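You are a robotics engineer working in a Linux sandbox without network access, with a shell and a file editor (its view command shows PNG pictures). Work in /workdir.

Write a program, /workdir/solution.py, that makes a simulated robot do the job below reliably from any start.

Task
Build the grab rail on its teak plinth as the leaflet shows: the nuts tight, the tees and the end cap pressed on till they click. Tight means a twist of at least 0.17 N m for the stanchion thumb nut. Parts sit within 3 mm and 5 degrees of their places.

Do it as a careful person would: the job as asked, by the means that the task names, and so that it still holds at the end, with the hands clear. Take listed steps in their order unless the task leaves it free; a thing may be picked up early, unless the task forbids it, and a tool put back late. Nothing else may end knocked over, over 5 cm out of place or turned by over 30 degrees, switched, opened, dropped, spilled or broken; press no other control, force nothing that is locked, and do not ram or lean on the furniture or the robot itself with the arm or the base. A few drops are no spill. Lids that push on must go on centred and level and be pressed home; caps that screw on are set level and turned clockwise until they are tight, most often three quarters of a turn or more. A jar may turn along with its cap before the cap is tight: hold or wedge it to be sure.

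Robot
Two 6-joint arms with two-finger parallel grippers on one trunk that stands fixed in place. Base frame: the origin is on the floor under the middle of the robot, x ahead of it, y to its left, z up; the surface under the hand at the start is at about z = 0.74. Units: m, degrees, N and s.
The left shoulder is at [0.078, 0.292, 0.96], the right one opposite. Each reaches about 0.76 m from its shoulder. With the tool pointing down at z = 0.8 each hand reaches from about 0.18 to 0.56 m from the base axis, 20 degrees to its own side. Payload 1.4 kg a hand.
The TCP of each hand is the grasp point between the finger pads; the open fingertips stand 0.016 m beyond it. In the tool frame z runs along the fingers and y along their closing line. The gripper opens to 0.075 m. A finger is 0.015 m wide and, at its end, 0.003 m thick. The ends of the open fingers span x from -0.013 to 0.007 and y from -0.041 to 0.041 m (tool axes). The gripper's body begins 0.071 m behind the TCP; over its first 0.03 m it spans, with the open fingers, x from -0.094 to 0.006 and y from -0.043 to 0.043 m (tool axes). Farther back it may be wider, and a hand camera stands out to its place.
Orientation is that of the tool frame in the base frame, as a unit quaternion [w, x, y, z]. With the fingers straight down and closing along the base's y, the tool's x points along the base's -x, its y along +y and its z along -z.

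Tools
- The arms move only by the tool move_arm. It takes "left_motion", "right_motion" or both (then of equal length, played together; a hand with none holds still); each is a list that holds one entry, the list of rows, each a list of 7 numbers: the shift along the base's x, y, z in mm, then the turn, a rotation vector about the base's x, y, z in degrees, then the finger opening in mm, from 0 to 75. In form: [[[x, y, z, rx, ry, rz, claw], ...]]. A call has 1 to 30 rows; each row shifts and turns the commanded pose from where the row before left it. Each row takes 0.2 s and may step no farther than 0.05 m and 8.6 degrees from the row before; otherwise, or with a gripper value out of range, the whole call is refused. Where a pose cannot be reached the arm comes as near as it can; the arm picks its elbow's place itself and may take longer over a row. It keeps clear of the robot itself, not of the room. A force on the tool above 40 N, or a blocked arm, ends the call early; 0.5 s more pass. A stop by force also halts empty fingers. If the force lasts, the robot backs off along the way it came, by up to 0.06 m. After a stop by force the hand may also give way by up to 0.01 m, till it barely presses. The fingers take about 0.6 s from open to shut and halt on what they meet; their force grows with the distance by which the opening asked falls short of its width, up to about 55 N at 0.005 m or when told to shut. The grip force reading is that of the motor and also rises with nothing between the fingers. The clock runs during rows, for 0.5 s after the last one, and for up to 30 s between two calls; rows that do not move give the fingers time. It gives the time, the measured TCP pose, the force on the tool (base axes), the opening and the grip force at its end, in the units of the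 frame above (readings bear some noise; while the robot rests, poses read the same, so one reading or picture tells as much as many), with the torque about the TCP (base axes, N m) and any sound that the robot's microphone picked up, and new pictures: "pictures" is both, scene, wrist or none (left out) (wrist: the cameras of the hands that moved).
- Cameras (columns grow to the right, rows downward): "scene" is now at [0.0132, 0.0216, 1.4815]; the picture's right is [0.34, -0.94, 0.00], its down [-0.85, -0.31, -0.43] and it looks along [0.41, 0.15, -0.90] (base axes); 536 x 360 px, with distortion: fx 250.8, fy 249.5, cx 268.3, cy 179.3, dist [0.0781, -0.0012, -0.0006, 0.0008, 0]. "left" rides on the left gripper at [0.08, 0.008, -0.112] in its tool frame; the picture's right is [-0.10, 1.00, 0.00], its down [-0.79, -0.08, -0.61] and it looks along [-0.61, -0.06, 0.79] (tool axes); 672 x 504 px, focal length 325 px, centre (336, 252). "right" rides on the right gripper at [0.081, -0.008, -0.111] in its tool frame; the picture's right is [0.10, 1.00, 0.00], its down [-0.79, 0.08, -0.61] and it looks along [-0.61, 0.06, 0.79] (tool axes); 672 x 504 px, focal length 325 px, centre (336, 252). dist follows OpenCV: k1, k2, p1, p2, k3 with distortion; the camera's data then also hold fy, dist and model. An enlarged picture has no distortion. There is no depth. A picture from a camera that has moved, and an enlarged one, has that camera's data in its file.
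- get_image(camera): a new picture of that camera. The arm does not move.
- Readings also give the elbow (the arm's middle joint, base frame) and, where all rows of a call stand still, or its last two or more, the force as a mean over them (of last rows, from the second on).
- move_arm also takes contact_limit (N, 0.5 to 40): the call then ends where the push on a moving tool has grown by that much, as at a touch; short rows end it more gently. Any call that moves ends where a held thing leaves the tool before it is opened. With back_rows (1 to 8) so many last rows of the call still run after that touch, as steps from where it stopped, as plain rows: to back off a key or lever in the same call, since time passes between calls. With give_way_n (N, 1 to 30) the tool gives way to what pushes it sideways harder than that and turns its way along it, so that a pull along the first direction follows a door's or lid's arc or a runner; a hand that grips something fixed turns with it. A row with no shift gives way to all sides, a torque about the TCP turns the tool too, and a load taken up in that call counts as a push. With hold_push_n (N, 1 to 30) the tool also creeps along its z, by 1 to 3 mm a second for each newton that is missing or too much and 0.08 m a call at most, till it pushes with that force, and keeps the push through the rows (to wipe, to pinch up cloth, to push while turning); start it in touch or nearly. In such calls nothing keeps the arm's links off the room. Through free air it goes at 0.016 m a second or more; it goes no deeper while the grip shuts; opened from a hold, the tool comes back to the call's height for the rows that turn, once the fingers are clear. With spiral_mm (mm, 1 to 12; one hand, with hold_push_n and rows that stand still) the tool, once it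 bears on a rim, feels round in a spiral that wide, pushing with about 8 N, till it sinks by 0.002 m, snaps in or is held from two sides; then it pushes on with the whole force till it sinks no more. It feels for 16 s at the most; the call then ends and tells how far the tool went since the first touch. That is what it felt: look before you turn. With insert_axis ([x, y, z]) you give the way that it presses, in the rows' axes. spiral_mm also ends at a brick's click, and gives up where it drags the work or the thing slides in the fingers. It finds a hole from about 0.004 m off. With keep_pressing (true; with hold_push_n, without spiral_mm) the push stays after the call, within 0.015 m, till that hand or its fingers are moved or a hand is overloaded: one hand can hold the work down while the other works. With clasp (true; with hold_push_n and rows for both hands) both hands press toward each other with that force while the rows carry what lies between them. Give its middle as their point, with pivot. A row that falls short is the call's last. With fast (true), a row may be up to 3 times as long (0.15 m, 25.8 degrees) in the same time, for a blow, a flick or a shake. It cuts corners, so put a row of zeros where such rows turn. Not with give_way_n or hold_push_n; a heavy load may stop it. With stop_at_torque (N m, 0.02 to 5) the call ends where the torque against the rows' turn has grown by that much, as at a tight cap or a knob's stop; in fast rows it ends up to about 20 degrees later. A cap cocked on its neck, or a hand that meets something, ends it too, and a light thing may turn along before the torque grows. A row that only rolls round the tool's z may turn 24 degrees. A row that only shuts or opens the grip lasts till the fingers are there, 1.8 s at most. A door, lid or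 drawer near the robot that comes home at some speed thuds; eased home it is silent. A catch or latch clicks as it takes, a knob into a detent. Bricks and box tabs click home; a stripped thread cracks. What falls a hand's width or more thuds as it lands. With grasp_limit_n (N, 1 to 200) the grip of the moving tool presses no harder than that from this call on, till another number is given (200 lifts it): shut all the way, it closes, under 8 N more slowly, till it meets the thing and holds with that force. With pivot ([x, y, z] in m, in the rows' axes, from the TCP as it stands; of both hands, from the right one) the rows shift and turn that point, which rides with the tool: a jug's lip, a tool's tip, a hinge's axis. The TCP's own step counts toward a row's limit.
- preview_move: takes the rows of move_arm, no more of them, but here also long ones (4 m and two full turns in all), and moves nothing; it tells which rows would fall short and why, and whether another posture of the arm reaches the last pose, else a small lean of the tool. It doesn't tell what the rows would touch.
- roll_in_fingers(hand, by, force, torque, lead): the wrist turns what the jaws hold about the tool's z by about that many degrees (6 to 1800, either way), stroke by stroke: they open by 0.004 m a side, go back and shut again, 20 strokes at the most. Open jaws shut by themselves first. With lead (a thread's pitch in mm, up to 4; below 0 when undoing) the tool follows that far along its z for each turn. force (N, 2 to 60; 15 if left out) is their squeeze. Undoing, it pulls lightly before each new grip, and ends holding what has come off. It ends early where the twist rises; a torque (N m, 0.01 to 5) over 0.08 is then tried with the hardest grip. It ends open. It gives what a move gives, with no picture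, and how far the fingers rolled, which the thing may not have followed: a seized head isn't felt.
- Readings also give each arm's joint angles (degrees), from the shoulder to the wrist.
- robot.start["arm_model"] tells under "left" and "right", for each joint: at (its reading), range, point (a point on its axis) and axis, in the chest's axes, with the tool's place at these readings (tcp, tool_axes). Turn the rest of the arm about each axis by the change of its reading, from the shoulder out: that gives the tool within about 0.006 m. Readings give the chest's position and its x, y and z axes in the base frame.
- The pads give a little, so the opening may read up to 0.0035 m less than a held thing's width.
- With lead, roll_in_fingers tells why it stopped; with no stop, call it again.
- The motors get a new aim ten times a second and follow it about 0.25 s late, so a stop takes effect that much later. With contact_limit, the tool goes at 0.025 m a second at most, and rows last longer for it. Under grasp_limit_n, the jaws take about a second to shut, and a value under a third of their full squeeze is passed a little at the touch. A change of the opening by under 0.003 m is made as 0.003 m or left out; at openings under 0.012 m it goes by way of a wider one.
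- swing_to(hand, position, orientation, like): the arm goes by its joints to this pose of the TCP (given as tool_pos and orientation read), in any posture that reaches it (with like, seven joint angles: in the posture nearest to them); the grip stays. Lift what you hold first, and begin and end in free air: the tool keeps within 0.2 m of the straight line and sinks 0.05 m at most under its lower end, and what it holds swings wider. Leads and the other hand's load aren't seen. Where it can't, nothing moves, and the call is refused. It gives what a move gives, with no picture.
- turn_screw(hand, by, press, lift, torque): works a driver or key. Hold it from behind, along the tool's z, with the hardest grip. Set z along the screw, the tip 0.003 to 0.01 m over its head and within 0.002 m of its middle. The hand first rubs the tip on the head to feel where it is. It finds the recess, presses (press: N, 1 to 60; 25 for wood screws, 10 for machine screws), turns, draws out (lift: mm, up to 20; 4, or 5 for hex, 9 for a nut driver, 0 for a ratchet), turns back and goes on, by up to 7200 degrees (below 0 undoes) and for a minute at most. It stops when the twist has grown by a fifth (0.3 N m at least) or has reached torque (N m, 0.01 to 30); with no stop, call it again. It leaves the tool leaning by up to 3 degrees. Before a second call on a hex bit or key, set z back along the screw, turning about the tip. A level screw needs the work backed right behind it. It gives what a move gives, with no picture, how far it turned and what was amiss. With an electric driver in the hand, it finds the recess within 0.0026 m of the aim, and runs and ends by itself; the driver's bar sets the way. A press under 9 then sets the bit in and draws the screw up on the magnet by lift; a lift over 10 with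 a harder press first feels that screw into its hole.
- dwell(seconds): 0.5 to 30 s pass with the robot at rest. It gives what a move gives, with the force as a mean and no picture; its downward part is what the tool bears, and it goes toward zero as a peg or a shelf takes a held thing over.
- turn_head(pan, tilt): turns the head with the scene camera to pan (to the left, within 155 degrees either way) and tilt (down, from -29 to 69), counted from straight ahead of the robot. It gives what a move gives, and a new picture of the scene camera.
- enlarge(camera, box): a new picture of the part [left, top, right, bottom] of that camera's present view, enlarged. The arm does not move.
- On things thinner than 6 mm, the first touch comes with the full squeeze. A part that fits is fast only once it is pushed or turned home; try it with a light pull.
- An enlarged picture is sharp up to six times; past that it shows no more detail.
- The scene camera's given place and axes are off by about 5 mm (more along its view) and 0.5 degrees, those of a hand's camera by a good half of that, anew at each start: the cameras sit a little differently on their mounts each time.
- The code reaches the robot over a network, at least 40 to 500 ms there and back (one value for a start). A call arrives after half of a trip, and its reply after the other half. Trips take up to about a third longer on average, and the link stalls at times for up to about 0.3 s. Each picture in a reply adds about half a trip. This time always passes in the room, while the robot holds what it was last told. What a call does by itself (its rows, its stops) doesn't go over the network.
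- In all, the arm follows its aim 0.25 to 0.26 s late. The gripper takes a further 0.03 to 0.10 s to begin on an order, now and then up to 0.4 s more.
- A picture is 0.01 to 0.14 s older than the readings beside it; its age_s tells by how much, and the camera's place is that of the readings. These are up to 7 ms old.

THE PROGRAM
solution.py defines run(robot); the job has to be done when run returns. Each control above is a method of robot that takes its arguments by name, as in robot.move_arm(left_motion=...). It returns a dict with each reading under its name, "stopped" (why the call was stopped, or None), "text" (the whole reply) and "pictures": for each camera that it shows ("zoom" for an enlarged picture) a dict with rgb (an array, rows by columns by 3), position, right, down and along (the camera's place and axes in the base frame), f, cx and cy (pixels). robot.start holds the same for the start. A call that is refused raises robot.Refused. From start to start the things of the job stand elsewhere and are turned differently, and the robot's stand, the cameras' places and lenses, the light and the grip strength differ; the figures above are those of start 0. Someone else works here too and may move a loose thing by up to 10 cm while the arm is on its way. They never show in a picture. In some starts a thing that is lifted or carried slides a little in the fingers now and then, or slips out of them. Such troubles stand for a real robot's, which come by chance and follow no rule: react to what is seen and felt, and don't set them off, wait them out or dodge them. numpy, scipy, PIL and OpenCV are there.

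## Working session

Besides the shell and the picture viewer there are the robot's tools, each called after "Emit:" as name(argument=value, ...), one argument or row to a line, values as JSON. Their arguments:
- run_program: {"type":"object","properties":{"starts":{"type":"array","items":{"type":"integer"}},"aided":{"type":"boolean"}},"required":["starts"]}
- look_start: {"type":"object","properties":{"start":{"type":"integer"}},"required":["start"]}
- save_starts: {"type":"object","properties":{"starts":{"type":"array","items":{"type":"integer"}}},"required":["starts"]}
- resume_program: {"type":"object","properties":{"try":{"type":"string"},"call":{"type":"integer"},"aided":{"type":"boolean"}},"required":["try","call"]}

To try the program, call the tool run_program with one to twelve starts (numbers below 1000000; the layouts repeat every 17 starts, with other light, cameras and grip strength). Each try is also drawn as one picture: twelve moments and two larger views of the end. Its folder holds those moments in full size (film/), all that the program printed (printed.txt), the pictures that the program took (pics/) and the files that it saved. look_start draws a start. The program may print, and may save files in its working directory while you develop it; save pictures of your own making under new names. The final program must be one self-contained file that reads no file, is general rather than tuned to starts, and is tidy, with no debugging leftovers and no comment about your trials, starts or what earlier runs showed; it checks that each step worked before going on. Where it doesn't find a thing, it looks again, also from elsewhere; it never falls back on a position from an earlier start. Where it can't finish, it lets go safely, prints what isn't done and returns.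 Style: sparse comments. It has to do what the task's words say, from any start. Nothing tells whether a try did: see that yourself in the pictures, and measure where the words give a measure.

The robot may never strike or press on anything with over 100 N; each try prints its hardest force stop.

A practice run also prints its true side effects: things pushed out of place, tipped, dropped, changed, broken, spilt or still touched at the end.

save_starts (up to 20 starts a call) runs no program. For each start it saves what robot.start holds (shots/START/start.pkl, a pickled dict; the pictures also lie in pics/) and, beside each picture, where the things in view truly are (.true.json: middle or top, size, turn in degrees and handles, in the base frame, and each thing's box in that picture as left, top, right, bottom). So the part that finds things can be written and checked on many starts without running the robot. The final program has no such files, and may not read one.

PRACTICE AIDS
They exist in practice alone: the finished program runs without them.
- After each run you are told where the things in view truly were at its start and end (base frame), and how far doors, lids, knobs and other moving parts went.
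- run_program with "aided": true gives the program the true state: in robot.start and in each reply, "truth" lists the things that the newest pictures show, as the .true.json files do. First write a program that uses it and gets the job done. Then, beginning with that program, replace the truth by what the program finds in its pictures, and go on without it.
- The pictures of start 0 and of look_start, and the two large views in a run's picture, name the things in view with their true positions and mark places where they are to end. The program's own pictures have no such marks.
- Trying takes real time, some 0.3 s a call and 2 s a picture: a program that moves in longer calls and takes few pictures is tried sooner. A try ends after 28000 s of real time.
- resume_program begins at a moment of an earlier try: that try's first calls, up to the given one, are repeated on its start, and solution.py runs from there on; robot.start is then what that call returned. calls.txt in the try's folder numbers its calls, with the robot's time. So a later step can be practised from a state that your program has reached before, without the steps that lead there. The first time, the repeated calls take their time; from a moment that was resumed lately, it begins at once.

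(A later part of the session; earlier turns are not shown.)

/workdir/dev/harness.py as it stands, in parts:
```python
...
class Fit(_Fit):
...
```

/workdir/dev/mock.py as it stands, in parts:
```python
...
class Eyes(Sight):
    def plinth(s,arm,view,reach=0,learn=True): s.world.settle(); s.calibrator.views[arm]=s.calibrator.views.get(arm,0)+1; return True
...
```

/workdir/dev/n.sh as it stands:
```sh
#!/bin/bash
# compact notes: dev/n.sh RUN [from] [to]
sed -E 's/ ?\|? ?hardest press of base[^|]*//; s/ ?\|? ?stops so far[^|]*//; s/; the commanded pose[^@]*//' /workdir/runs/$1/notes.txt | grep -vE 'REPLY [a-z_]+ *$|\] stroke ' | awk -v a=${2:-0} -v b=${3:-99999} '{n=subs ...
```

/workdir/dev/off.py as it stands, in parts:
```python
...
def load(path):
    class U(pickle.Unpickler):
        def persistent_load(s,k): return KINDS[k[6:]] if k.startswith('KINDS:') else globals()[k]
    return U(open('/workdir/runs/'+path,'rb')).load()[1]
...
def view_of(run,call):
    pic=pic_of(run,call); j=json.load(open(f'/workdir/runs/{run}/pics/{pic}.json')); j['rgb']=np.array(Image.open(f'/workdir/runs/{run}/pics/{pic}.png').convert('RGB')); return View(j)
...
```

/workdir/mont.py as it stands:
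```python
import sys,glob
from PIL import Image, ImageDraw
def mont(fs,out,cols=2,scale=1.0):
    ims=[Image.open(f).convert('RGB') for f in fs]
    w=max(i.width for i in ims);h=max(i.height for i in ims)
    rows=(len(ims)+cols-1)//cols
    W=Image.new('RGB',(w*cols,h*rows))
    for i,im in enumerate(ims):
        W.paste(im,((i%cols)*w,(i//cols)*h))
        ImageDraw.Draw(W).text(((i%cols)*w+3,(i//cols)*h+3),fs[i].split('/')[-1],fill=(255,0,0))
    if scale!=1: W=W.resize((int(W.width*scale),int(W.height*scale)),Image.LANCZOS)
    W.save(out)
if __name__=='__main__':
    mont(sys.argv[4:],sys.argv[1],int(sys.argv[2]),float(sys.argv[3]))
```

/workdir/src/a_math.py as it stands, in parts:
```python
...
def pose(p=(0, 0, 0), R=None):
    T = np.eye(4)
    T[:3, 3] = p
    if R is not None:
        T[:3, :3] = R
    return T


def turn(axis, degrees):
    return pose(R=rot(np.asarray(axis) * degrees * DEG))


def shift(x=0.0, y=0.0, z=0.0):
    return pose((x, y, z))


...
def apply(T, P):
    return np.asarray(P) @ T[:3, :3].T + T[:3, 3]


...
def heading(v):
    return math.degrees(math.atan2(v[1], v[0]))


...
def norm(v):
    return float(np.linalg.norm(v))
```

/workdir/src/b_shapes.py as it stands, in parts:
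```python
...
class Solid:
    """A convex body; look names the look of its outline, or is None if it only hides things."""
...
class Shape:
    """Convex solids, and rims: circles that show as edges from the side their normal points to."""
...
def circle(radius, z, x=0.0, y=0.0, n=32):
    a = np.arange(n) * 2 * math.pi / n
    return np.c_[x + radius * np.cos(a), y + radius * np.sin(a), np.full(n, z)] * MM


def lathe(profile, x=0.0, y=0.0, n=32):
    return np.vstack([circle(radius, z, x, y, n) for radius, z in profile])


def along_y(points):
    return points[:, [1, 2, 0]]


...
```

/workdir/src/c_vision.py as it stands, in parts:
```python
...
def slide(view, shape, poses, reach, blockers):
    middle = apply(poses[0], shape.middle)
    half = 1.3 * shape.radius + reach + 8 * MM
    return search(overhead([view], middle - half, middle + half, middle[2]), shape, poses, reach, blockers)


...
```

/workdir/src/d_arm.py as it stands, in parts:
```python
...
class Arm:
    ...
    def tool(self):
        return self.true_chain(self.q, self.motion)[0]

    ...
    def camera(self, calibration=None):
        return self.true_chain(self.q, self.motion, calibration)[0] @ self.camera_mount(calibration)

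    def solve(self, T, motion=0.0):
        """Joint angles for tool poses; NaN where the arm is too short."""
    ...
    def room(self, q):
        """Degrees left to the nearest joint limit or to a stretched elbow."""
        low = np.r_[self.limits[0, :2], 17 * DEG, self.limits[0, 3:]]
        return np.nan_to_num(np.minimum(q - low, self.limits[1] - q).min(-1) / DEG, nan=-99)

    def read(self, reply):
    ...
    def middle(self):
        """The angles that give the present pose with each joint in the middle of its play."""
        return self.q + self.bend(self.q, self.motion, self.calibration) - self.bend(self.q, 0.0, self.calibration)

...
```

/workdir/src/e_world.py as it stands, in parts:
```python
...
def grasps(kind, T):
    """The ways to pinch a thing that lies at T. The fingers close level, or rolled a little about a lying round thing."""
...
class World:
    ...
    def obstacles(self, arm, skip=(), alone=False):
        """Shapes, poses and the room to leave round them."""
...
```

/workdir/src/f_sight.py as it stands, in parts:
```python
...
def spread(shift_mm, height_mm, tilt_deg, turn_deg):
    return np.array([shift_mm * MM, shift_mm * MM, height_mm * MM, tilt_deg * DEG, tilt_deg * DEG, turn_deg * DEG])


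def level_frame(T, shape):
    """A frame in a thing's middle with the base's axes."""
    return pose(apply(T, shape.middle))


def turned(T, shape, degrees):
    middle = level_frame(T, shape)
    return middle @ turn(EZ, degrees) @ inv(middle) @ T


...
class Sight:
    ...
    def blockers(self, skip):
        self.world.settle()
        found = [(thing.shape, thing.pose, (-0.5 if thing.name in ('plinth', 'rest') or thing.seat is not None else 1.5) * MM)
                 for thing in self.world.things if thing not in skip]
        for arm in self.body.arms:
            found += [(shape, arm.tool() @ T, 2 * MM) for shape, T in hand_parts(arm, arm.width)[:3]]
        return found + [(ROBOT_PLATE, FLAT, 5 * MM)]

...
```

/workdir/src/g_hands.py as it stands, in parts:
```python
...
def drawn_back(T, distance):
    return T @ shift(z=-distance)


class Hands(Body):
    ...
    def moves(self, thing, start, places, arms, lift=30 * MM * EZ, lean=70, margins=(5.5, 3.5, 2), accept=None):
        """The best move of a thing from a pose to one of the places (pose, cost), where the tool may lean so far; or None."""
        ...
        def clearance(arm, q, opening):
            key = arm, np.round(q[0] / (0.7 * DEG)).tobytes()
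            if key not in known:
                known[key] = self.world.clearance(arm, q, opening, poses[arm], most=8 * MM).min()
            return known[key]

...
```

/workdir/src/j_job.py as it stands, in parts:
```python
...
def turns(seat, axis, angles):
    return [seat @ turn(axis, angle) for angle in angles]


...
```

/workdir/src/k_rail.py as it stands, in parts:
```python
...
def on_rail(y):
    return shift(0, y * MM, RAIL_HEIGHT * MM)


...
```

```bash
cd /workdir && awk -F'[][ ]' '$2>=520 && $2<=562' runs/062_start104/all.txt | cut -c1-160 | grep -vE "part|fit (share|tube|grip|rest|leaflet|tee|cap|pad|stanch)" | head -70; R=runs/062_start104; ls $R/fits | awk -F. '$1>=526 && $1<=562' | tr '\n' ' '
```

```text
[520 986s]    fit plinth share 0.74 n 292 [-0.1  0.1  0.1] [ 0.3 -0.1  0.1]
[521 986s]    fit nut share 0.79 n 126 [ 0.1  0.  -0.1] [0.1 0.1 0. ]
[521 986s]    TRUTH left nut rel [-0.5  0.2 -5.5] plinth [-0.9  0.3  2.4] yaw -78
[521 986s] line_up 1 [-1.1  1.1  8.2] [-0.3 -0.2  0.1]
[522 988s]    run 3 [ 0.2 -0.2  1.2] [ 5. 10. 15. 22. 12. 14.]
[523 988s]    fit plinth share 0.74 n 303 [ 0.1  0.2 -0.1] [0.3 0.  0. ]
[524 988s]    fit nut share 0.79 n 125 [-0. -0.  0.] [0.1 0.1 0. ]
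[524 988s]    TRUTH left nut rel [-1.3 -0.3 -6.3] plinth [-0.8  0.3  2.3] yaw -78
[524 988s] line_up 2 [-1.  -0.4 10.4] [-0.  -0.2  0.1]
[526 990s]    fit plinth share 0.85 n 283 [-0.8  0.3 -0.2] [-0.1  0.2  0.1]
[526 990s]    TRUTH left nut rel [ 0.   0.1 -6.1] plinth [-1.3  0.5  2.4] yaw -78
[526 990s] ENTRY nut 5.0 1.2 [ 1.  -1.   4.1]
[529 993s]    fit plinth share 0.61 n 268 [1.3 1.5 0.8] [-0.2 -0.6  0.5]
[529 993s]    fit plinth share 0.60 n 266 [3.3 1.3 0.8] [-0.2 -0.6 -2. ]
[530 993s]    fit nut share 0.16 n 37 [-0.4  0.  -0.8] [ 0.1 -0.2  0. ]
[530 993s]    fit nut share 0.18 n 42 [-0.6  0.1  1.9] [-0.3 -0.1 -0. ]
[530 993s] LEFT nut False
[532 995s]    fit plinth share 0.58 n 256 [ 0.7 -0.6  1.2] [-0.2 -0.7  0.2]
[532 995s]    fit plinth share 0.58 n 256 [ 1.7 -0.6  1.2] [-0.2 -0.8  0.2]
[533 995s]    fit nut share 0.17 n 35 [-0.5 -0.5  1.3] [ 0.1 -0.   0. ]
[533 995s]    fit nut share 0.15 n 33 [-0.2 -0.1 -0.1] [-0.2  0.1  0. ]
[533 995s] LEFT nut False
[535 997s]    fit plinth share 0.57 n 244 [ 0.8 -0.9  1. ] [-0.2 -0.7  0.1]
[535 997s]    fit plinth share 0.58 n 244 [ 1.8 -1.   1. ] [-0.2 -0.7  0.1]
[536 997s]    fit nut share 0.18 n 35 [-0.4 -0.3  1.1] [0.1 0.1 0. ]
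[536 997s]    fit nut share 0.19 n 37 [-0.5 -0.   0.2] [0. 0. 0.]
[536 997s] LEFT nut False
[537 999s] TROUBLE fasten Missing the nut is not at its place @ fasten>set_nut>leave 
[548 1008s] survey [('plinth', 298, 110, 766), ('leaflet', 629, 179, 872), ('tube', 389, 117, 763), ('grip', 448, 112, 769), ('rest', 430, 111, 755), ('tee', 46
[557 1020s] survey [('plinth', 298, 109, 766), ('leaflet', 629, 177, 872), ('tube', 389, 116, 763), ('grip', 448, 111, 769), ('rest', 430, 110, 755), ('tee', 46
[560 1033s]    fit plinth share 0.70 n 352 [-0.9 -2.2 -0.8] [-0.1 -0.1 -0.3]
[561 1033s]    fit nut share 0.14 n 24 [-0.7  0.1 -0.4] [-0.  0.  0.]
[561 1033s]    fit nut share 0.13 n 22 [-1.  -0.4 -1. ] [ 0.1  0.1 -0. ]
[561 1033s]    fit nut share 0.12 n 22 [-0.4  0.6  0.9] [-0. -0. -0.]
[561 1033s]    fit nut share 0.11 n 19 [-0.3  0.4  0.4] [-0. -0. -0.]
[561 1033s] ADOPT nut False
[561 1033s] TROUBLE fasten Missing no nut is to be seen @ fasten>set_nut>bring 
0526.jpg 0529.jpg 0530.jpg 0532.jpg 0533.jpg 0535.jpg 0536.jpg 0548.jpg 0557.jpg 0560.jpg 0561.jpg 
```

```bash
cd /workdir && R=runs/062_start104; python3 mont.py pics/m.png 3 0.8 $R/fits/0524.jpg $R/fits/0529.jpg $R/fits/0530.jpg $R/fits/0533.jpg $R/fits/0560.jpg $R/fits/0561.jpg; W=200 dev/n.sh 062_start104 405 537
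```

```text
[409 748s] nut seat [-49.7 101.   36.2]
[409 748s] CHECKPOINT 8 409
[418 768s] pick nut [-1.4  2.4  1.6] [-2.4 -0.8  2.2] [22.4 63.1 57.8 53.2 89.5 -1.3]
[419 770s] pick again [ 0.6 -0.2  2.3] [-0.9 -0.6  1.3]
[422 775s] REPLY move_arm heard: thud | stopped in row 8 (right hand): the held thing left the tool@ 
[422 775s] TROUBLE fasten Stopped stopped in row 8 (right hand): the held thing left the tool@ fasten>set_nut>bring>travel>follow>play 
[433 782s] survey [('plinth', 297, 110, 766), ('leaflet', 629, 179, 872), ('tube', 389, 117, 763), ('grip', 448, 112, 769), ('rest', 430, 111, 755), ('nut', 421, -62, 747), ('nut', 372, -51, 747), ('t
[436 793s] ADOPT nut False
[443 805s] pick nut [0.1 1.  0.2] [-0.5 -0.3  1.9] [34.1 52.1 79.4 42.8 89.6  0.4]
[451 812s] line_up 0 [-0.5  0.3  8.4] [-0.1  0.  -0. ]
[453 815s] ENTRY nut 5.0 0.3 [ 0.7 -0.2  2.1]
[457 818s] LEFT nut [ 0.4 -1.1  1.1 -0.6  0.3 -0. ]
[457 818s] window left 0 30 -108
[495 951s] REPLY move_arm stopped in row 21 (left hand): the torque grew by the amount asked@ 
[501 956s] nut seat [ 50.6 -99.8  35.4]
[501 956s] CHECKPOINT 9 501
[509 973s] pick nut [-2.1  2.  -0.7] [-4.2  4.8  1.4] [ 51.2  59.5  65.   53.5  86.8 -45.9]
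[510 975s] pick again [ 0.1 -0.2  0.6] [1.3 0.1 1.4]
[518 983s] line_up 0 [-2.1  1.7  8.9] [-0.2 -0.3  0.1]
[521 986s] line_up 1 [-1.1  1.1  8.2] [-0.3 -0.2  0.1]
[524 988s] line_up 2 [-1.  -0.4 10.4] [-0.  -0.2  0.1]
[526 990s] ENTRY nut 5.0 1.2 [ 1.  -1.   4.1]
[530 993s] LEFT nut False
[533 995s] LEFT nut False
[536 997s] LEFT nut False
[537 999s] TROUBLE fasten Missing the nut is not at its place @ fasten>set_nut>leave 
```

View /workdir/pics/m.png

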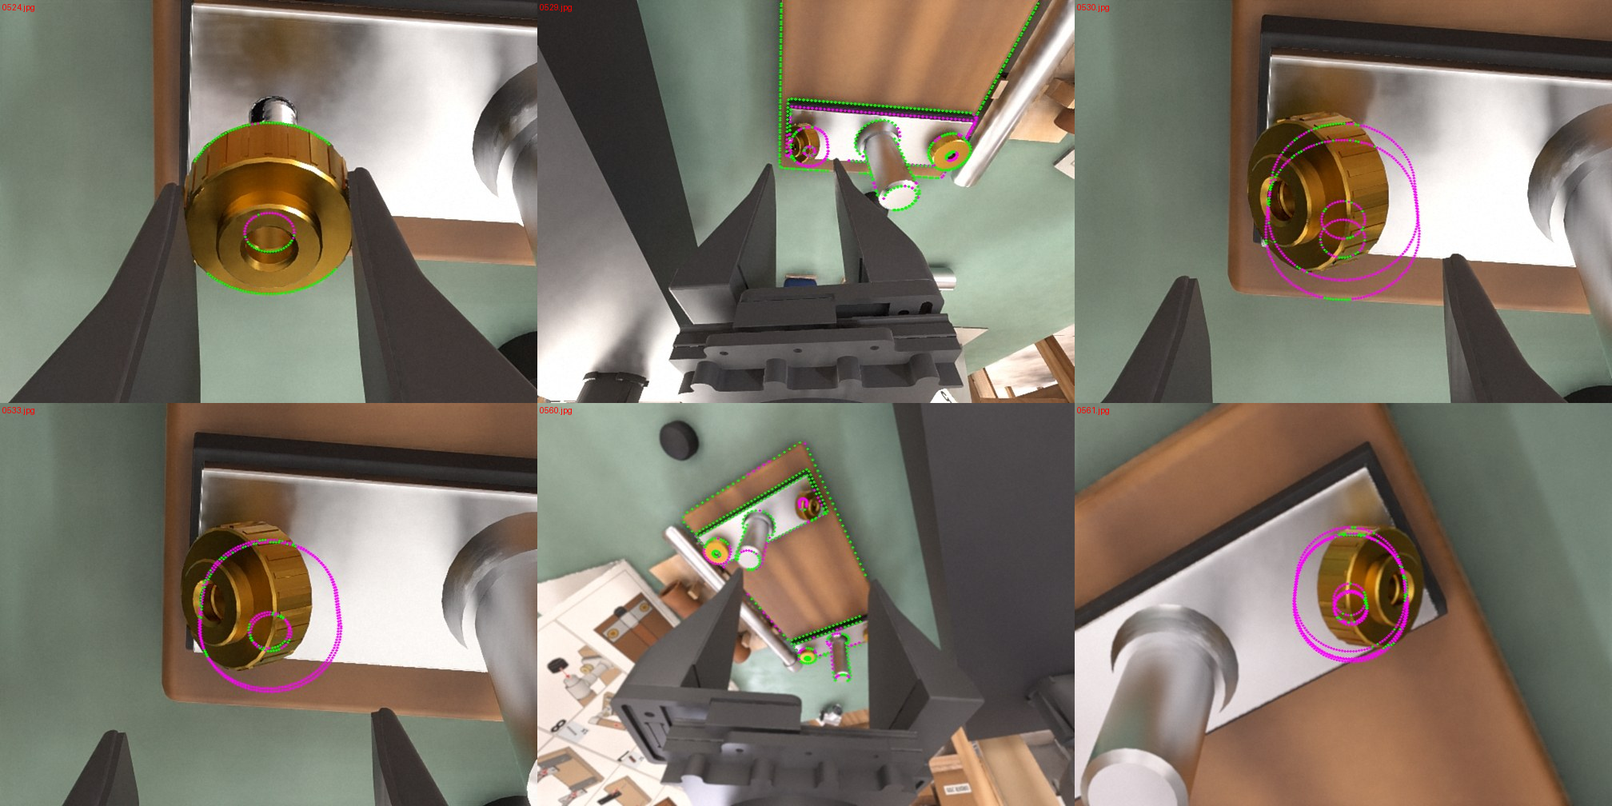

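```bash
cd /workdir && cat > /tmp/a.py <<'EOF'
exec(open('/workdir/dev/off.py').read())
h=load('062_start108/ck_10.pkl'); w=h.world
print([(t.name,(t.middle/MM).round().tolist(),round(heading(t.pose[:3,1]))) for t in w.things if t.seat is None], w.corner, w.skew)
for a in h.arms: print(a.name,(a.calibration[:6]/DEG).round(1),(a.q/DEG).round())
thing=max(w.all('tee'),key=lambda t:t.middle[1])
seats=turns(shift(0,.1,RAIL_HEIGHT*MM),EZ,(0,180))
def final(start):
    return h.moves(thing,start,[(w.plinth.pose@s,0) for s in seats],h.arms,EZ*.04,12)
spots=h.spots(thing,(w.plinth.pose@seats[0])[:3,3]); print([(p/MM).round().tolist() for p,c in spots])
for p,c in spots[:6]:
    print(p.round(3),[bool(final(shift(*p)@turn(EZ,a)@thing.kind.rests[-1][0])) for a in range(0,180,30)])
for arm in h.arms:
  for s in seats:
    for g in grasps(thing.kind,shift(.4,.3,TABLE)@thing.kind.rests[-1][0]):
        T=w.plinth.pose@s@g.tool
        if T[2,2]<-math.cos(12*DEG):
            q=arm.solve(np.array([shift(z=.004)@T,drawn_back(T,.03),shift(z=.04)@T]))
            if arm.room(q).min()>-5: print(arm.name,g.width,T[:3,2].round(2),T[:3,0].round(2),arm.room(q).round(1),(q[2]/DEG).round(),(w.clearance(arm,q,g.width+8,w.obstacles(arm,[thing],True))/MM).round(1))
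EOF
python3 /tmp/a.py
```

```text
[('plinth', [299.0, 72.0, 766.0], 93), ('leaflet', [662.0, 84.0, 872.0], 87), ('tube', [426.0, 135.0, 763.0], 86), ('grip', [483.0, 123.0, 769.0], -94), ('rest', [457.0, 125.0, 755.0], 86), ('tee', [476.0, -61.0, 755.0], 102), ('tee', [403.0, 336.0, 755.0], 170), ('cap', [498.0, -227.0, 753.0], 90)] [0.18 0.46] [0.   0.01 0.  ]
left [-1.8 -0.5  0.8  1.   1.9  2.1] [  0. -56. 139.   8.  91.   0.]
right [ 2.3 -0.7  0.1 -3.7  1.4  3. ] [ 55.  30. 102.  52.  88. -29.]
[[370.0, 368.0, 740.0], [320.0, 343.0, 740.0], [420.0, 393.0, 740.0], [270.0, 343.0, 740.0], [320.0, 393.0, 740.0], [345.0, 293.0, 740.0], [470.0, 368.0, 740.0], [270.0, 393.0, 740.0], [420.0, 343.0, 740.0], [295.0, 293.0, 740.0], [520.0, 393.0, 740.0], [495.0, 318.0, 740.0], [570.0, 393.0, 740.0], [319.0, 73.0, 763.0], [370.0, -157.0, 740.0], [320.0, -182.0, 740.0]]
[0.37 0.37 0.74] [True, True, True, True, True, True]
[0.32 0.34 0.74] [True, True, True, True, True, True]
[0.42 0.39 0.74] [True, True, True, True, True, True]
[0.27 0.34 0.74] [True, True, True, True, True, True]
[0.32 0.39 0.74] [True, True, True, True, True, True]
[0.34 0.29 0.74] [True, True, True, True, True, True]
left 40 [-0.17 -0.01 -0.98] [-0.98 -0.05  0.17] [31.3 25.4 23.6] [ 24.  19. 105.  64.  84.  23.] [14.5 30.  30. ]
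left 40 [-0.09 -0.   -1.  ] [-0.99 -0.05  0.09] [36.1 30.2 28.1] [ 25.  14. 109.  60.  86.  24.] [14.6 30.  30. ]
left 40 [-0.  0. -1.] [-1.   -0.05  0.  ] [40.8 34.8 32.6] [ 26.  10. 113.  55.  88.  25.] [14.7 30.  30. ]
left 40 [ 0.09  0.01 -1.  ] [-0.99 -0.05 -0.09] [45.4 39.4 37. ] [ 28.   6. 117.  51.  91.  27.] [14.6 30.  30. ]
left 40 [ 0.17  0.01 -0.98] [-0.98 -0.05 -0.17] [48.5 43.8 41.3] [ 29.   2. 121.  47.  93.  28.] [14.3 30.  30. ]
left 40 [-0.17 -0.01 -0.98] [-0.98 -0.05  0.17] [31.3 25.4 23.6] [ 24.  19. 105.  64.  84.  23.] [14.5 30.  30. ]
left 40 [-0.09 -0.   -1.  ] [-0.99 -0.05  0.09] [36.1 30.2 28.1] [ 25.  14. 109.  60.  86.  24.] [14.6 30.  30. ]
left 40 [-0.  0. -1.] [-1.   -0.05  0.  ] [40.8 34.8 32.6] [ 26.  10. 113.  55.  88.  25.] [14.7 30.  30. ]
left 40 [ 0.09  0.01 -1.  ] [-0.99 -0.05 -0.09] [45.4 39.4 37. ] [ 28.   6. 117.  51.  91.  27.] [14.6 30.  30. ]
left 40 [ 0.17  0.01 -0.98] [-0.98 -0.05 -0.17] [48.5 43.8 41.3] [ 29.   2. 121.  47.  93.  28.] [14.3 30.  30. ]
right 40 [ 0.17  0.01 -0.98] [0.98 0.05 0.17] [2.2 2.8 2.2] [  68.   56.   44.   80.   98. -116.] [14.5 24.3 30. ]
right 40 [ 0.09  0.01 -1.  ] [0.99 0.05 0.09] [1.  1.2 1. ] [  67.   60.   34.   87.   93. -117.] [14.5 30.  30. ]
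right 40 [ 0.17  0.01 -0.98] [0.98 0.05 0.17] [2.2 2.8 2.2] [  68.   56.   44.   80.   98. -116.] [14.5 24.3 30. ]
right 40 [ 0.09  0.01 -1.  ] [0.99 0.05 0.09] [1.  1.2 1. ] [  67.   60.   34.   87.   93. -117.] [14.5 30.  30. ]
```

```bash
cd /workdir && W=330 dev/n.sh 062_start108 570 600; awk -F'[][ ]' '$2>=578 && $2<=581' runs/062_start108/all.txt | cut -c1-160;  R=runs/062_start108; python3 mont.py pics/m.png 2 0.8 $R/fits/0581.jpg $R/fits/0597.jpg
```

```text
[572 1031s] REPLY move_arm stopped in row 8 (right hand): the torque grew by the amount asked@ 
[578 1036s] nut seat [ -50.  -101.3   37.1]
[578 1036s] CHECKPOINT 10 578
[581 1056s] TROUBLE set_tee Failed no way to take the tee to its place @ set_tee>bring>fetch>plan 
[592 1065s] survey [('plinth', 300, 65, 766), ('leaflet', 662, 78, 872), ('tube', 425, 129, 763), ('grip', 483, 117, 769), ('rest', 457, 118, 755), ('tee', 476, -67, 755), ('tee', 403, 332, 755), ('cap', 498, -233, 753)] [176.5 452. ]
[595 1074s] ADOPT tee False
[597 1086s] TROUBLE set_tee Failed no way to take the tee to its place @ set_tee>bring>fetch>plan 
[578 1036s]    fit nut share 0.49 n 108 [ 0.1 -0.6  0.9] [ 0.1  0.1 -0. ]
[578 1036s]    fit nut share 0.64 n 143 [ 0.1 -1.3 -0.9] [-0.   0.3 -0. ]
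[578 1036s]    fit nut share 0.38 n 86 [0.1 0.7 1.6] [ 0.2 -0.1 -0. ]
[578 1036s] nut seat [ -50.  -101.3   37.1]
[578 1036s] CHECKPOINT 10 578
[581 1056s]    fit tee share 0.53 n 113 [ 2.   0.2 -4.8] [-0.1 -0.2  0.6]
[581 1056s]    fit tee share 0.54 n 116 [ 1.  -0.8 -4.8] [-0.1 -0.2 -3.4]
[581 1056s]    fit tee share 0.17 n 57 [-2.8  0.5  0. ] [0.  0.  3.9]
[581 1056s] TROUBLE set_tee Failed no way to take the tee to its place @ set_tee>bring>fetch>plan 
```

View /workdir/pics/m.png

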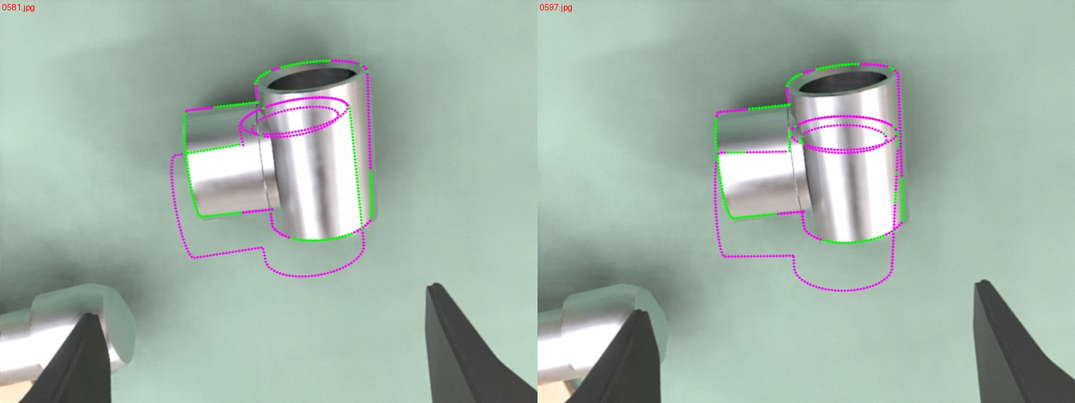

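```bash
cd /workdir && cat > dev/tee_t.py <<'EOF'
exec(open('/workdir/dev/off.py').read())
import inspect
def tee(L,R,r,F=35,ch=.5):
    return Shape([Solid(along_y(lathe([(R-ch, -L), (R, -L+ch), (R, L-ch), (R-ch, L)])), 'any'), Solid(lathe([(r, -F), (r, -14)]), 'any')],
            [(along_y(circle(q, y * a)), a * EY, 'any') for q, y in ((11.8, 18.8), (R-ch, L)) for a in SIDES]
            + [(circle(11.5, -33.5), -EZ, 'any'), (circle(r, -F), -EZ, 'any')])
cases=[('062_start118','ck_11','right',(492,494,496,515,519,521),(.443,-.321)),('062_start108','ck_10','left',(581,597),(.401,.329)),('062_start118','ck_10','left',(451,453),(.445,.294)),
 ('062_start109','ck_10','left',(447,449,451),(.531,.332)),('062_start109','ck_11','right',(486,488),(.584,-.27))]
variants={'now':TEE,'20/15/14.6':tee(20,15,14.6),'20/14.6/14.2':tee(20,14.6,14.2),'20/14/13.5':tee(20,14,13.5),'20/13.3/13':tee(20,13.3,13)}
print(*variants,sep='   |   ')
for run,ck,name,calls,xy in cases:
    h=load(f'{run}/{ck}.pkl'); w=h.world; t=min(w.all('tee'),key=lambda t:norm(t.middle[:2]-xy)); T0=t.pose
    for c in calls:
        v=view_of(run,c); a=h.left if name=='left' else h.right; cal=a.calibration; a.calibration=cal*0; a.q=a.solve(v.pose@inv(a.mount)); a.calibration=cal; a.motion=np.zeros(6); v.pose=a.camera(); a.width=55
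        out=[]
        for k,shape in variants.items():
            bl=h.sight.blockers([t]); fits=[]
            for _,T in slide(v,shape,[turned(T0,shape,d) for d in range(-8,9,4)],25*MM,bl)[:2]:
                fr=level_frame(T,shape); f=Fit(v,fr,[(shape,inv(fr)@T)],spread(4,1.5,.4,6),(3,2,1.2,.8,.4),bl); fits.append((f.share,f.pose@inv(fr)@T))
            s,T=max(fits,key=lambda f:f[0]); m=apply(T,shape.middle); e=v.pose[:3,3]; p=e+(m-e)*(TABLE+14*MM-e[2])/(m[2]-e[2])
            out.append('%.2f z%+.1f %.1f %.1f %.0f'%(s,(m[2]-TABLE)/MM-15,*(p[:2]-xy)/MM,heading(T[:3,1])))
        print(run[-3:],c,' | '.join(out))
EOF
python3 dev/tee_t.py
```

```text
now   |   20/15/14.6   |   20/14.6/14.2   |   20/14/13.5   |   20/13.3/13
118 492 0.54 z-0.5 -3.0 -3.3 -172 | 0.68 z-0.5 -3.3 -3.4 -171 | 0.51 z+0.6 -3.2 -3.4 -171 | 0.51 z-0.5 -3.7 -4.2 -174 | 0.51 z-0.9 -3.4 -4.7 -172
118 494 0.40 z-5.3 -2.8 -5.8 -171 | 0.45 z-0.2 -3.0 -4.9 -172 | 0.40 z-1.5 -3.0 -6.1 -172 | 0.43 z-0.8 -3.0 -6.5 -172 | 0.44 z-1.0 -3.1 -6.2 -172
118 496 0.54 z-5.9 -2.6 -5.9 -171 | 0.45 z-0.1 -2.7 -4.7 -172 | 0.35 z-0.0 -2.7 -4.8 -171 | 0.52 z-0.9 -2.7 -6.2 -172 | 0.35 z-0.2 -3.2 -5.9 -175
118 515 0.54 z-0.2 -2.5 -5.2 -173 | 0.67 z-0.3 -2.7 -5.3 -172 | 0.57 z+1.0 -2.6 -5.3 -171 | 0.44 z-0.6 -2.2 -6.0 -169 | 0.57 z-1.0 -2.9 -6.6 -172
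118 519 0.55 z-4.9 -2.7 -5.8 -171 | 0.58 z-0.6 -2.9 -5.0 -172 | 0.49 z-1.6 -3.1 -5.6 -173 | 0.59 z-1.0 -2.9 -5.9 -172 | 0.50 z+0.5 -3.0 -5.8 -172
118 521 0.60 z-5.3 -2.4 -5.6 -171 | 0.62 z-1.2 -2.5 -4.8 -172 | 0.50 z-2.2 -2.5 -5.8 -172 | 0.59 z-0.9 -2.5 -5.7 -172 | 0.47 z+0.6 -2.6 -5.7 -172
108 581 0.54 z-4.8 -10.5 13.4 171 | 0.48 z-0.9 -10.5 14.0 170 | 0.56 z+0.2 -10.4 13.8 171 | 0.53 z-1.5 -9.9 13.1 172 | 0.52 z+0.6 -9.8 13.0 172
108 597 0.52 z-4.9 -9.9 13.4 171 | 0.46 z-1.0 -9.9 14.0 170 | 0.56 z+0.2 -9.8 13.9 171 | 0.52 z-1.5 -9.3 13.1 171 | 0.52 z+0.3 -9.3 13.0 172
118 451 0.89 z-2.1 0.3 -1.8 -80 | 0.84 z-1.1 0.4 -1.8 -80 | 0.88 z+0.5 0.6 -1.7 -80 | 0.73 z+0.9 2.3 -1.2 -80 | 0.57 z+1.7 4.2 -1.0 -80
118 453 0.78 z-0.6 2.0 -0.5 -80 | 0.83 z-0.4 2.0 -0.4 -80 | 0.78 z+0.8 2.3 -0.5 -80 | 0.75 z+1.3 4.9 0.1 -80 | 0.63 z+1.9 7.7 0.3 -80
109 447 0.63 z-0.6 -11.2 6.9 -25 | 0.79 z-1.0 -11.5 7.0 -26 | 0.64 z+0.5 -11.6 7.2 -26 | 0.54 z-2.1 -11.0 8.4 -26 | 0.74 z-0.1 -11.1 8.3 -26
109 449 0.64 z-0.4 -11.7 9.9 -25 | 0.80 z-0.7 -12.0 10.0 -26 | 0.60 z+0.9 -12.1 10.2 -25 | 0.54 z-0.8 -11.9 11.1 -24 | 0.61 z-0.1 -11.0 12.2 -26
109 451 0.52 z-0.4 -12.1 9.4 -26 | 0.69 z-0.5 -12.4 9.5 -26 | 0.56 z-0.1 -11.9 9.6 -28 | 0.55 z-2.5 -11.6 10.7 -26 | 0.81 z-0.2 -11.8 10.8 -26
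109 486 0.59 z-1.3 -0.5 7.6 -152 | 0.79 z-1.5 -0.8 7.4 -151 | 0.60 z+0.2 -0.6 7.5 -151 | 0.52 z-0.7 -1.0 7.8 -151 | 0.69 z-0.7 -0.2 6.2 -151
109 488 0.50 z-5.5 -0.1 4.2 -150 | 0.75 z-1.5 -0.8 4.7 -151 | 0.54 z-0.9 -0.4 4.6 -150 | 0.58 z-1.6 0.1 3.2 -151 | 0.76 z-1.0 -0.2 3.4 -152
```

```bash
cd /workdir && awk -F'[][ ]' '$2>=521 && $2<=561' runs/062_start109/all.txt | cut -c1-170 | grep -E "grip|run |pick|shove|line_up" | head -50; cat > /tmp/a.py <<'EOF'
exec(open('/workdir/dev/off.py').read())
h=load('062_start109/ck_12.pkl'); w=h.world
for a in h.arms: print(a.name,(a.calibration[:6]/DEG).round(1),(a.limits/DEG).round())
thing=w.one('grip'); print(thing.middle, w.skew)
seats = [seat for end in turns(on_rail(0), EZ, (0, 180)) for seat in turns(end, EY, range(-40, 41, 10))]
m=h.moves(thing,thing.pose,[(w.plinth.pose@s,0) for s in seats],[h.right],EZ*.055,50)
T=thing.pose@m.grasp.tool; print(T[:3,2],T[:3,0],m.grasp.tool[:3,3]); a=h.right
for d in ((0,0,.004),(0,0,0),(.004,0,0),(0,.004,0),(0,0,-.004)): q=a.solve(shift(*d)@T); print(d,(q/DEG).round(1),a.room(q))
EOF
python3 /tmp/a.py
```

```text
[527 1287s]    run 1 [-0.7 -1.2  1.4] [ -18.  -46. -125.  117.   -8.   29.]
[529 1291s]    run 2 [ 0.1 -1.   2.4] [-11.  -9. -70.  61. -10.  -6.]
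[530 1294s] pick tube [ 0.9 -0.4  0.6] [-5.9  3.8  0.8] [ 30.7  70.6  41.   51.2  85.8 -64.6]
[543 1320s]    run 1 [ 1.7 -1.2  1.3] [-30.  -1.  29.   4.  29.  20.]
[545 1320s] line_up 0 [ 0.5 14.3 -0.5  0.9 14.3 -0.6] [0.3 0.3 0.5]
[546 1325s]    run 2 [0.5 0.5 0.5] [ -0. -11.  -7. -12.  17.  26.]
[548 1325s] line_up 1 [-0.2 14.5  0.1 -0.1 14.5  0.2] [-0.1  0.2  0.3]
[549 1328s] shove 382 380.6 [ 0.7 -1.5  0.3  0.1 -0.  -0.2] [ 4.6  0.7 -1.6] [1.6 3.2 1.5]
[550 1330s] shove 367 364.6 [ 0.5 -2.4  1.3 -0.1  0.  -0.1] [ 7.6 -0.2 -2.9] [2.7 3.6 0.5]
[551 1332s] shove 362 360.9 [ 0.5 -1.1  0.7 -0.1  0.   0.1] [ 4.9  0.1 -2.3] [ 2.4  2.9 -0.2]
[552 1334s] shove 352 359.4 [ 1.4  7.3  1.2 -0.   0.   0.1] [ 4.4  1.2 -1.8] [ 3.4  2.  -0.1]
[554 1339s]    fit grip share 0.91 n 80 [-0.3  1.1 -1.3] [-0.1  0.   0.2]
[554 1339s]    fit grip share 0.91 n 82 [-0.4  2.8 -1.1] [-0.2 -0.  -1.7]
[554 1339s]    fit grip share 0.36 n 33 [ 1.7  0.9 -0.9] [-0.2  0.  -1.6]
[555 1343s]    run 1 [ 1.2 -0.1  2.1] [ 12.  29.  36. -50.  27.  18.]
[556 1343s]    fit grip share 0.83 n 90 [-0.  -0.3  0.1] [ 0.  -0.   0.3]
[556 1343s]    fit grip share 0.83 n 91 [-0.   1.  -0.1] [ 0.1 -0.  -1.5]
[556 1343s]    fit grip share 0.77 n 84 [-1.9  2.8  0.5] [-0.   0.   0.2]
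[557 1346s]    run 2 [-0.5 -0.5  0.4] [  6.  -1. -17.  37.   8.  -4.]
[558 1346s]    fit grip share 0.83 n 92 [0.1 0.8 0.1] [0.1 0.  0. ]
[558 1346s]    fit grip share 0.83 n 92 [ 0.1 -1.1  0. ] [ 0.1  0.  -1.8]
[558 1346s]    fit grip share 0.83 n 92 [0.1 0.8 0.1] [0.1 0.  0. ]
[559 1350s]    run 3 [-3.  -0.2 -4.5] [ -10.   43.  174. -100.  -17.  -34.]
[559 1350s] TROUBLE hold_grip Failed the right arm cannot reach @ hold_grip>bring_grip>bring>fetch>pick>advance>lines 
left [-1.4  0.1  0.2  2.3 -0.2  3.4] [[-148.  -88.    2.  -88.    2. -118.]
 [ 173.  118.  175.   88.  178.  118.]]
right [ 1.  -0.3 -0.2 -0.2  0.6 -0.6] [[-148.  -88.    2.  -88.    2. -118.]
 [ 173.  118.  175.   88.  178.  118.]]
[0.62 0.03 0.77] [-0.    0.01  0.  ]
[ 0.12  0.76 -0.63] [ 0.13 -0.64 -0.75] [0.   0.02 0.  ]
(0, 0, 0.004) [ 21.4  82.7  24.9  39.5  47.7 -58.3] 7.945827366474651
(0, 0, 0) [ 21.4  83.   25.2  39.   47.7 -58.3] 8.193978568999341
(0.004, 0, 0) [nan nan nan nan nan nan] -99.0
(0, 0.004, 0) [ 21.7  84.5  22.   40.3  47.9 -57.8] 5.042995384377558
(0, 0, -0.004) [ 21.4  83.3  25.4  38.4  47.7 -58.3] 8.369418312589458
```

```bash
cd /workdir && awk -F'[][ ]' '$2>=90 && $2<=150' runs/062_start104/all.txt | cut -c1-250 | grep -E "fit pad|run |pick|line_up|TROUB|CHECK|surv" | awk -F'[][ ]' '{c[$2]++; if (c[$2]<=4) print}' | head -50; cat > /tmp/a.py <<'EOF'
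exec(open('/workdir/dev/off.py').read())
h=load('062_start104/ck_3.pkl'); w=h.world
print([(t.name,(t.middle/MM).round().tolist(),round(heading(t.pose[:3,1]))) for t in w.things if t.seat is None], w.corner, w.skew)
thing=min(w.all('pad'),key=lambda t:t.middle[1]); seats=turns(shift(0,-.1,.023),EZ,(0,180))
for dx in (0,-2,-4,-6):
  for dz in (0,-1,-2.5):
    S=shift(dx*MM,0,dz*MM)@thing.pose
    m=h.moves(thing,S,[(w.plinth.pose@s,0) for s in seats],h.arms,EZ*.043,21)
    m2=h.moves(thing,S,[(S,0)],h.arms)
    print(dx,dz,m and (m.arm.name,(S@m.grasp.tool)[:3,2].round(2),m.grasp.tool[:3,3].round(3)),m2 and (m2.arm.name,(S@m2.grasp.tool)[:3,2].round(2)))
EOF
python3 /tmp/a.py
```

```text
[92 153s]    fit pad share 0.79 n 140 [ 0.5 -0.1 -0.3] [-0.1  0.1 -0.2]
[92 153s] CHECKPOINT 3 92
[95 162s]    fit pad share 0.96 n 148 [ 0.1  0.2 -2.5] [-0.   0.1 -0.7]
[95 162s]    fit pad share 0.96 n 148 [ 0.1  0.2 -2.5] [-0.   0.1  1.4]
[95 162s]    fit pad share 0.57 n 98 [-1.8  2.5 -2.1] [-0.  -0.  -0.7]
[95 162s] TROUBLE lay Failed no way to take the pad to its place @ lay>bring>fetch>plan 
[106 174s]    fit pad share 0.94 n 72 [-0.7 -0.4  1.1] [0. 0. 1.]
[106 174s]    fit pad share 0.94 n 72 [-0.7  1.5  1. ] [ 0.   0.  -2.3]
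[106 174s]    fit pad share 0.94 n 72 [ 0.1 -2.4  1.6] [0.  0.  4.3]
[106 174s] survey [('plinth', 299, 109, 765), ('leaflet', 629, 179, 872), ('tube', 389, 117, 763), ('grip', 448, 112, 769), ('rest', 430, 111, 755), ('pad', 229, -98, 744), ('stanchion', 297, -171, 773), ('stanchion', 283, 446, 773), ('nut', 421, -62
[108 187s]    fit pad share 0.15 n 15 [ 0.2 -0.6 -1.3] [ 0.1 -0.   1. ]
[110 190s]    fit pad share 0.95 n 147 [ 0.2 -0.1 -2.5] [-0.   0.  -1.1]
[110 190s]    fit pad share 0.95 n 147 [ 0.2 -0.1 -2.5] [-0.   0.   0.9]
[110 190s]    fit pad share 0.57 n 98 [ 0.2  2.  -2.3] [-0.  -0.  -1.2]
[110 190s] TROUBLE lay Failed no way to take the pad to its place @ lay>bring>fetch>plan 
[121 202s]    fit pad share 0.94 n 72 [-0.7 -0.4  1.1] [0. 0. 1.]
[121 202s]    fit pad share 0.94 n 72 [-0.7  0.6  1. ] [ 0.   0.  -2.3]
[121 202s]    fit pad share 0.94 n 72 [ 0.1 -2.4  1.6] [0.  0.  4.3]
[121 202s] survey [('plinth', 299, 109, 765), ('leaflet', 629, 179, 872), ('tube', 388, 117, 763), ('grip', 448, 112, 769), ('rest', 430, 111, 755), ('pad', 229, -98, 744), ('stanchion', 297, -171, 773), ('stanchion', 283, 446, 773), ('nut', 507, -12
[123 214s]    fit pad share 0.17 n 17 [-0.2 -0.3 -0.8] [ 0.   0.1 -0.2]
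[125 217s]    fit pad share 0.96 n 152 [-0.2 -0.3 -2.3] [-0.   0.  -1.1]
[125 217s]    fit pad share 0.96 n 152 [-0.2  0.7 -2.3] [-0.  0.  1.]
[125 217s]    fit pad share 0.57 n 98 [-0.1  2.  -2.2] [-0.   0.  -1.1]
[128 230s]    fit pad share 0.96 n 142 [3.8 0.6 2.7] [-0.1  0.2  0. ]
[128 230s]    fit pad share 0.96 n 142 [3.8 0.6 2.7] [-0.1  0.2  2.1]
[128 230s]    fit pad share 0.96 n 142 [-1.2  0.6  2.8] [-0.1  0.2  0. ]
[129 233s]    run 1 [ 0.8 -0.7  2.3] [-17.  79. -75. -97.  49. -94.]
[130 233s]    fit pad share 0.96 n 167 [-0.2  0.1  0.2] [-0.1  0.1  0.2]
[130 233s]    fit pad share 0.96 n 167 [-0.2  0.1  0.2] [-0.1  0.1 -1.9]
[130 233s]    fit pad share 0.96 n 167 [0.8 0.1 0.2] [-0.1  0.1  0.2]
[131 236s]    run 2 [0.4 0.1 0.6] [  3.  -4.  24.  22.   3. -24.]
[132 237s] pick pad [-0.3  0.2  1. ] [0.8 0.  0.8] [  61.    54.9   75.5   61.7   62.4 -108.7]
[136 248s]    run 1 [-2.   1.2 -0.6] [-30.  20. -35. -12. -59. -89.]
[142 260s]    fit pad share 0.67 n 96 [ 0.1  0.5 -0.5] [-0.1  0.   0.6]
[142 260s]    fit pad share 0.67 n 96 [ 0.1  0.5 -0.5] [-0.1  0.  -1.5]
[142 260s]    fit pad share 0.32 n 51 [0.3 0.6 1.6] [ 0.2 -0.   0.4]
[143 264s]    run 1 [0.5 0.5 0.1] [ 8. -7. 16.  0. 18.  5.]
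[144 264s]    fit pad share 0.72 n 119 [0.7 0.1 0.2] [ 0.2 -0.  -0.1]
[144 264s]    fit pad share 0.72 n 119 [-0.3  0.1  0.2] [ 0.2 -0.   2. ]
[144 264s]    fit pad share 0.72 n 119 [-0.3  0.1  0.2] [ 0.2 -0.  -0.1]
[145 266s] pick pad [0.1 0.1 1.3] [ 0.6 -0.3  2.8] [ 63.   52.8  72.4  48.9  87.7 -21.4]
[149 272s]    fit pad share 0.86 n 138 [-0.  -0.   0.6] [ 0.  -0.2  0.1]
[150 274s]    run 1 [-0.3 -0.8 -0.8] [  7.  -2. -18. -13.  10.  22.]
[('plinth', [301.0, 108.0, 766.0], 92), ('leaflet', [633.0, 177.0, 872.0], 81), ('tube', [393.0, 115.0, 763.0], 93), ('grip', [452.0, 110.0, 769.0], 93), ('rest', [434.0, 109.0, 755.0], 93), ('pad', [233.0, -100.0, 744.0], 101), ('stanchion', [301.0, -173.0, 773.0], 94), ('stanchion', [288.0, 444.0, 773.0], 115), ('nut', [512.0, -123.0, 747.0], 90), ('nut', [426.0, -64.0, 747.0], 90), ('nut', [455.0, 344.0, 747.0], 90), ('nut', [426.0, 398.0, 747.0], 90), ('tee', [468.0, -213.0, 755.0], -177), ('tee', [405.0, 467.0, 755.0], 130), ('cap', [339.0, -83.0, 753.0], 90)] [0.13 0.5 ] [ 0. -0.  0.]
0 0 ('right', array([-0.17, -0.03, -0.98]), array([0.02, 0.  , 0.02])) ('right', array([-0.25, -0.05, -0.97]))
0 -1 ('right', array([-0.17, -0.03, -0.98]), array([0.02, 0.  , 0.02])) ('right', array([-0.25, -0.05, -0.97]))
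0 -2.5 None None
-2 0 ('right', array([-0.17, -0.03, -0.98]), array([0.02, 0.  , 0.02])) ('right', array([-0.17, -0.03, -0.98]))
-2 -1 ('right', array([-0.17, -0.03, -0.98]), array([0.02, 0.  , 0.02])) ('right', array([-0.25, -0.05, -0.97]))
-2 -2.5 None None
-4 0 ('right', array([-0.09, -0.02, -1.  ]), array([0.03, 0.  , 0.02])) ('right', array([-0.09, -0.02, -1.  ]))
-4 -1 ('right', array([-0.17, -0.03, -0.98]), array([0.02, 0.  , 0.02])) ('right', array([-0.17, -0.03, -0.98]))
-4 -2.5 None None
-6 0 ('right', array([-0.17, -0.03, -0.98]), array([0.03, 0.  , 0.02])) ('right', array([-0.25, -0.05, -0.97]))
-6 -1 ('right', array([-0.17, -0.03, -0.98]), array([0.03, 0.  , 0.02])) ('right', array([-0.25, -0.05, -0.97]))
-6 -2.5 None None
```

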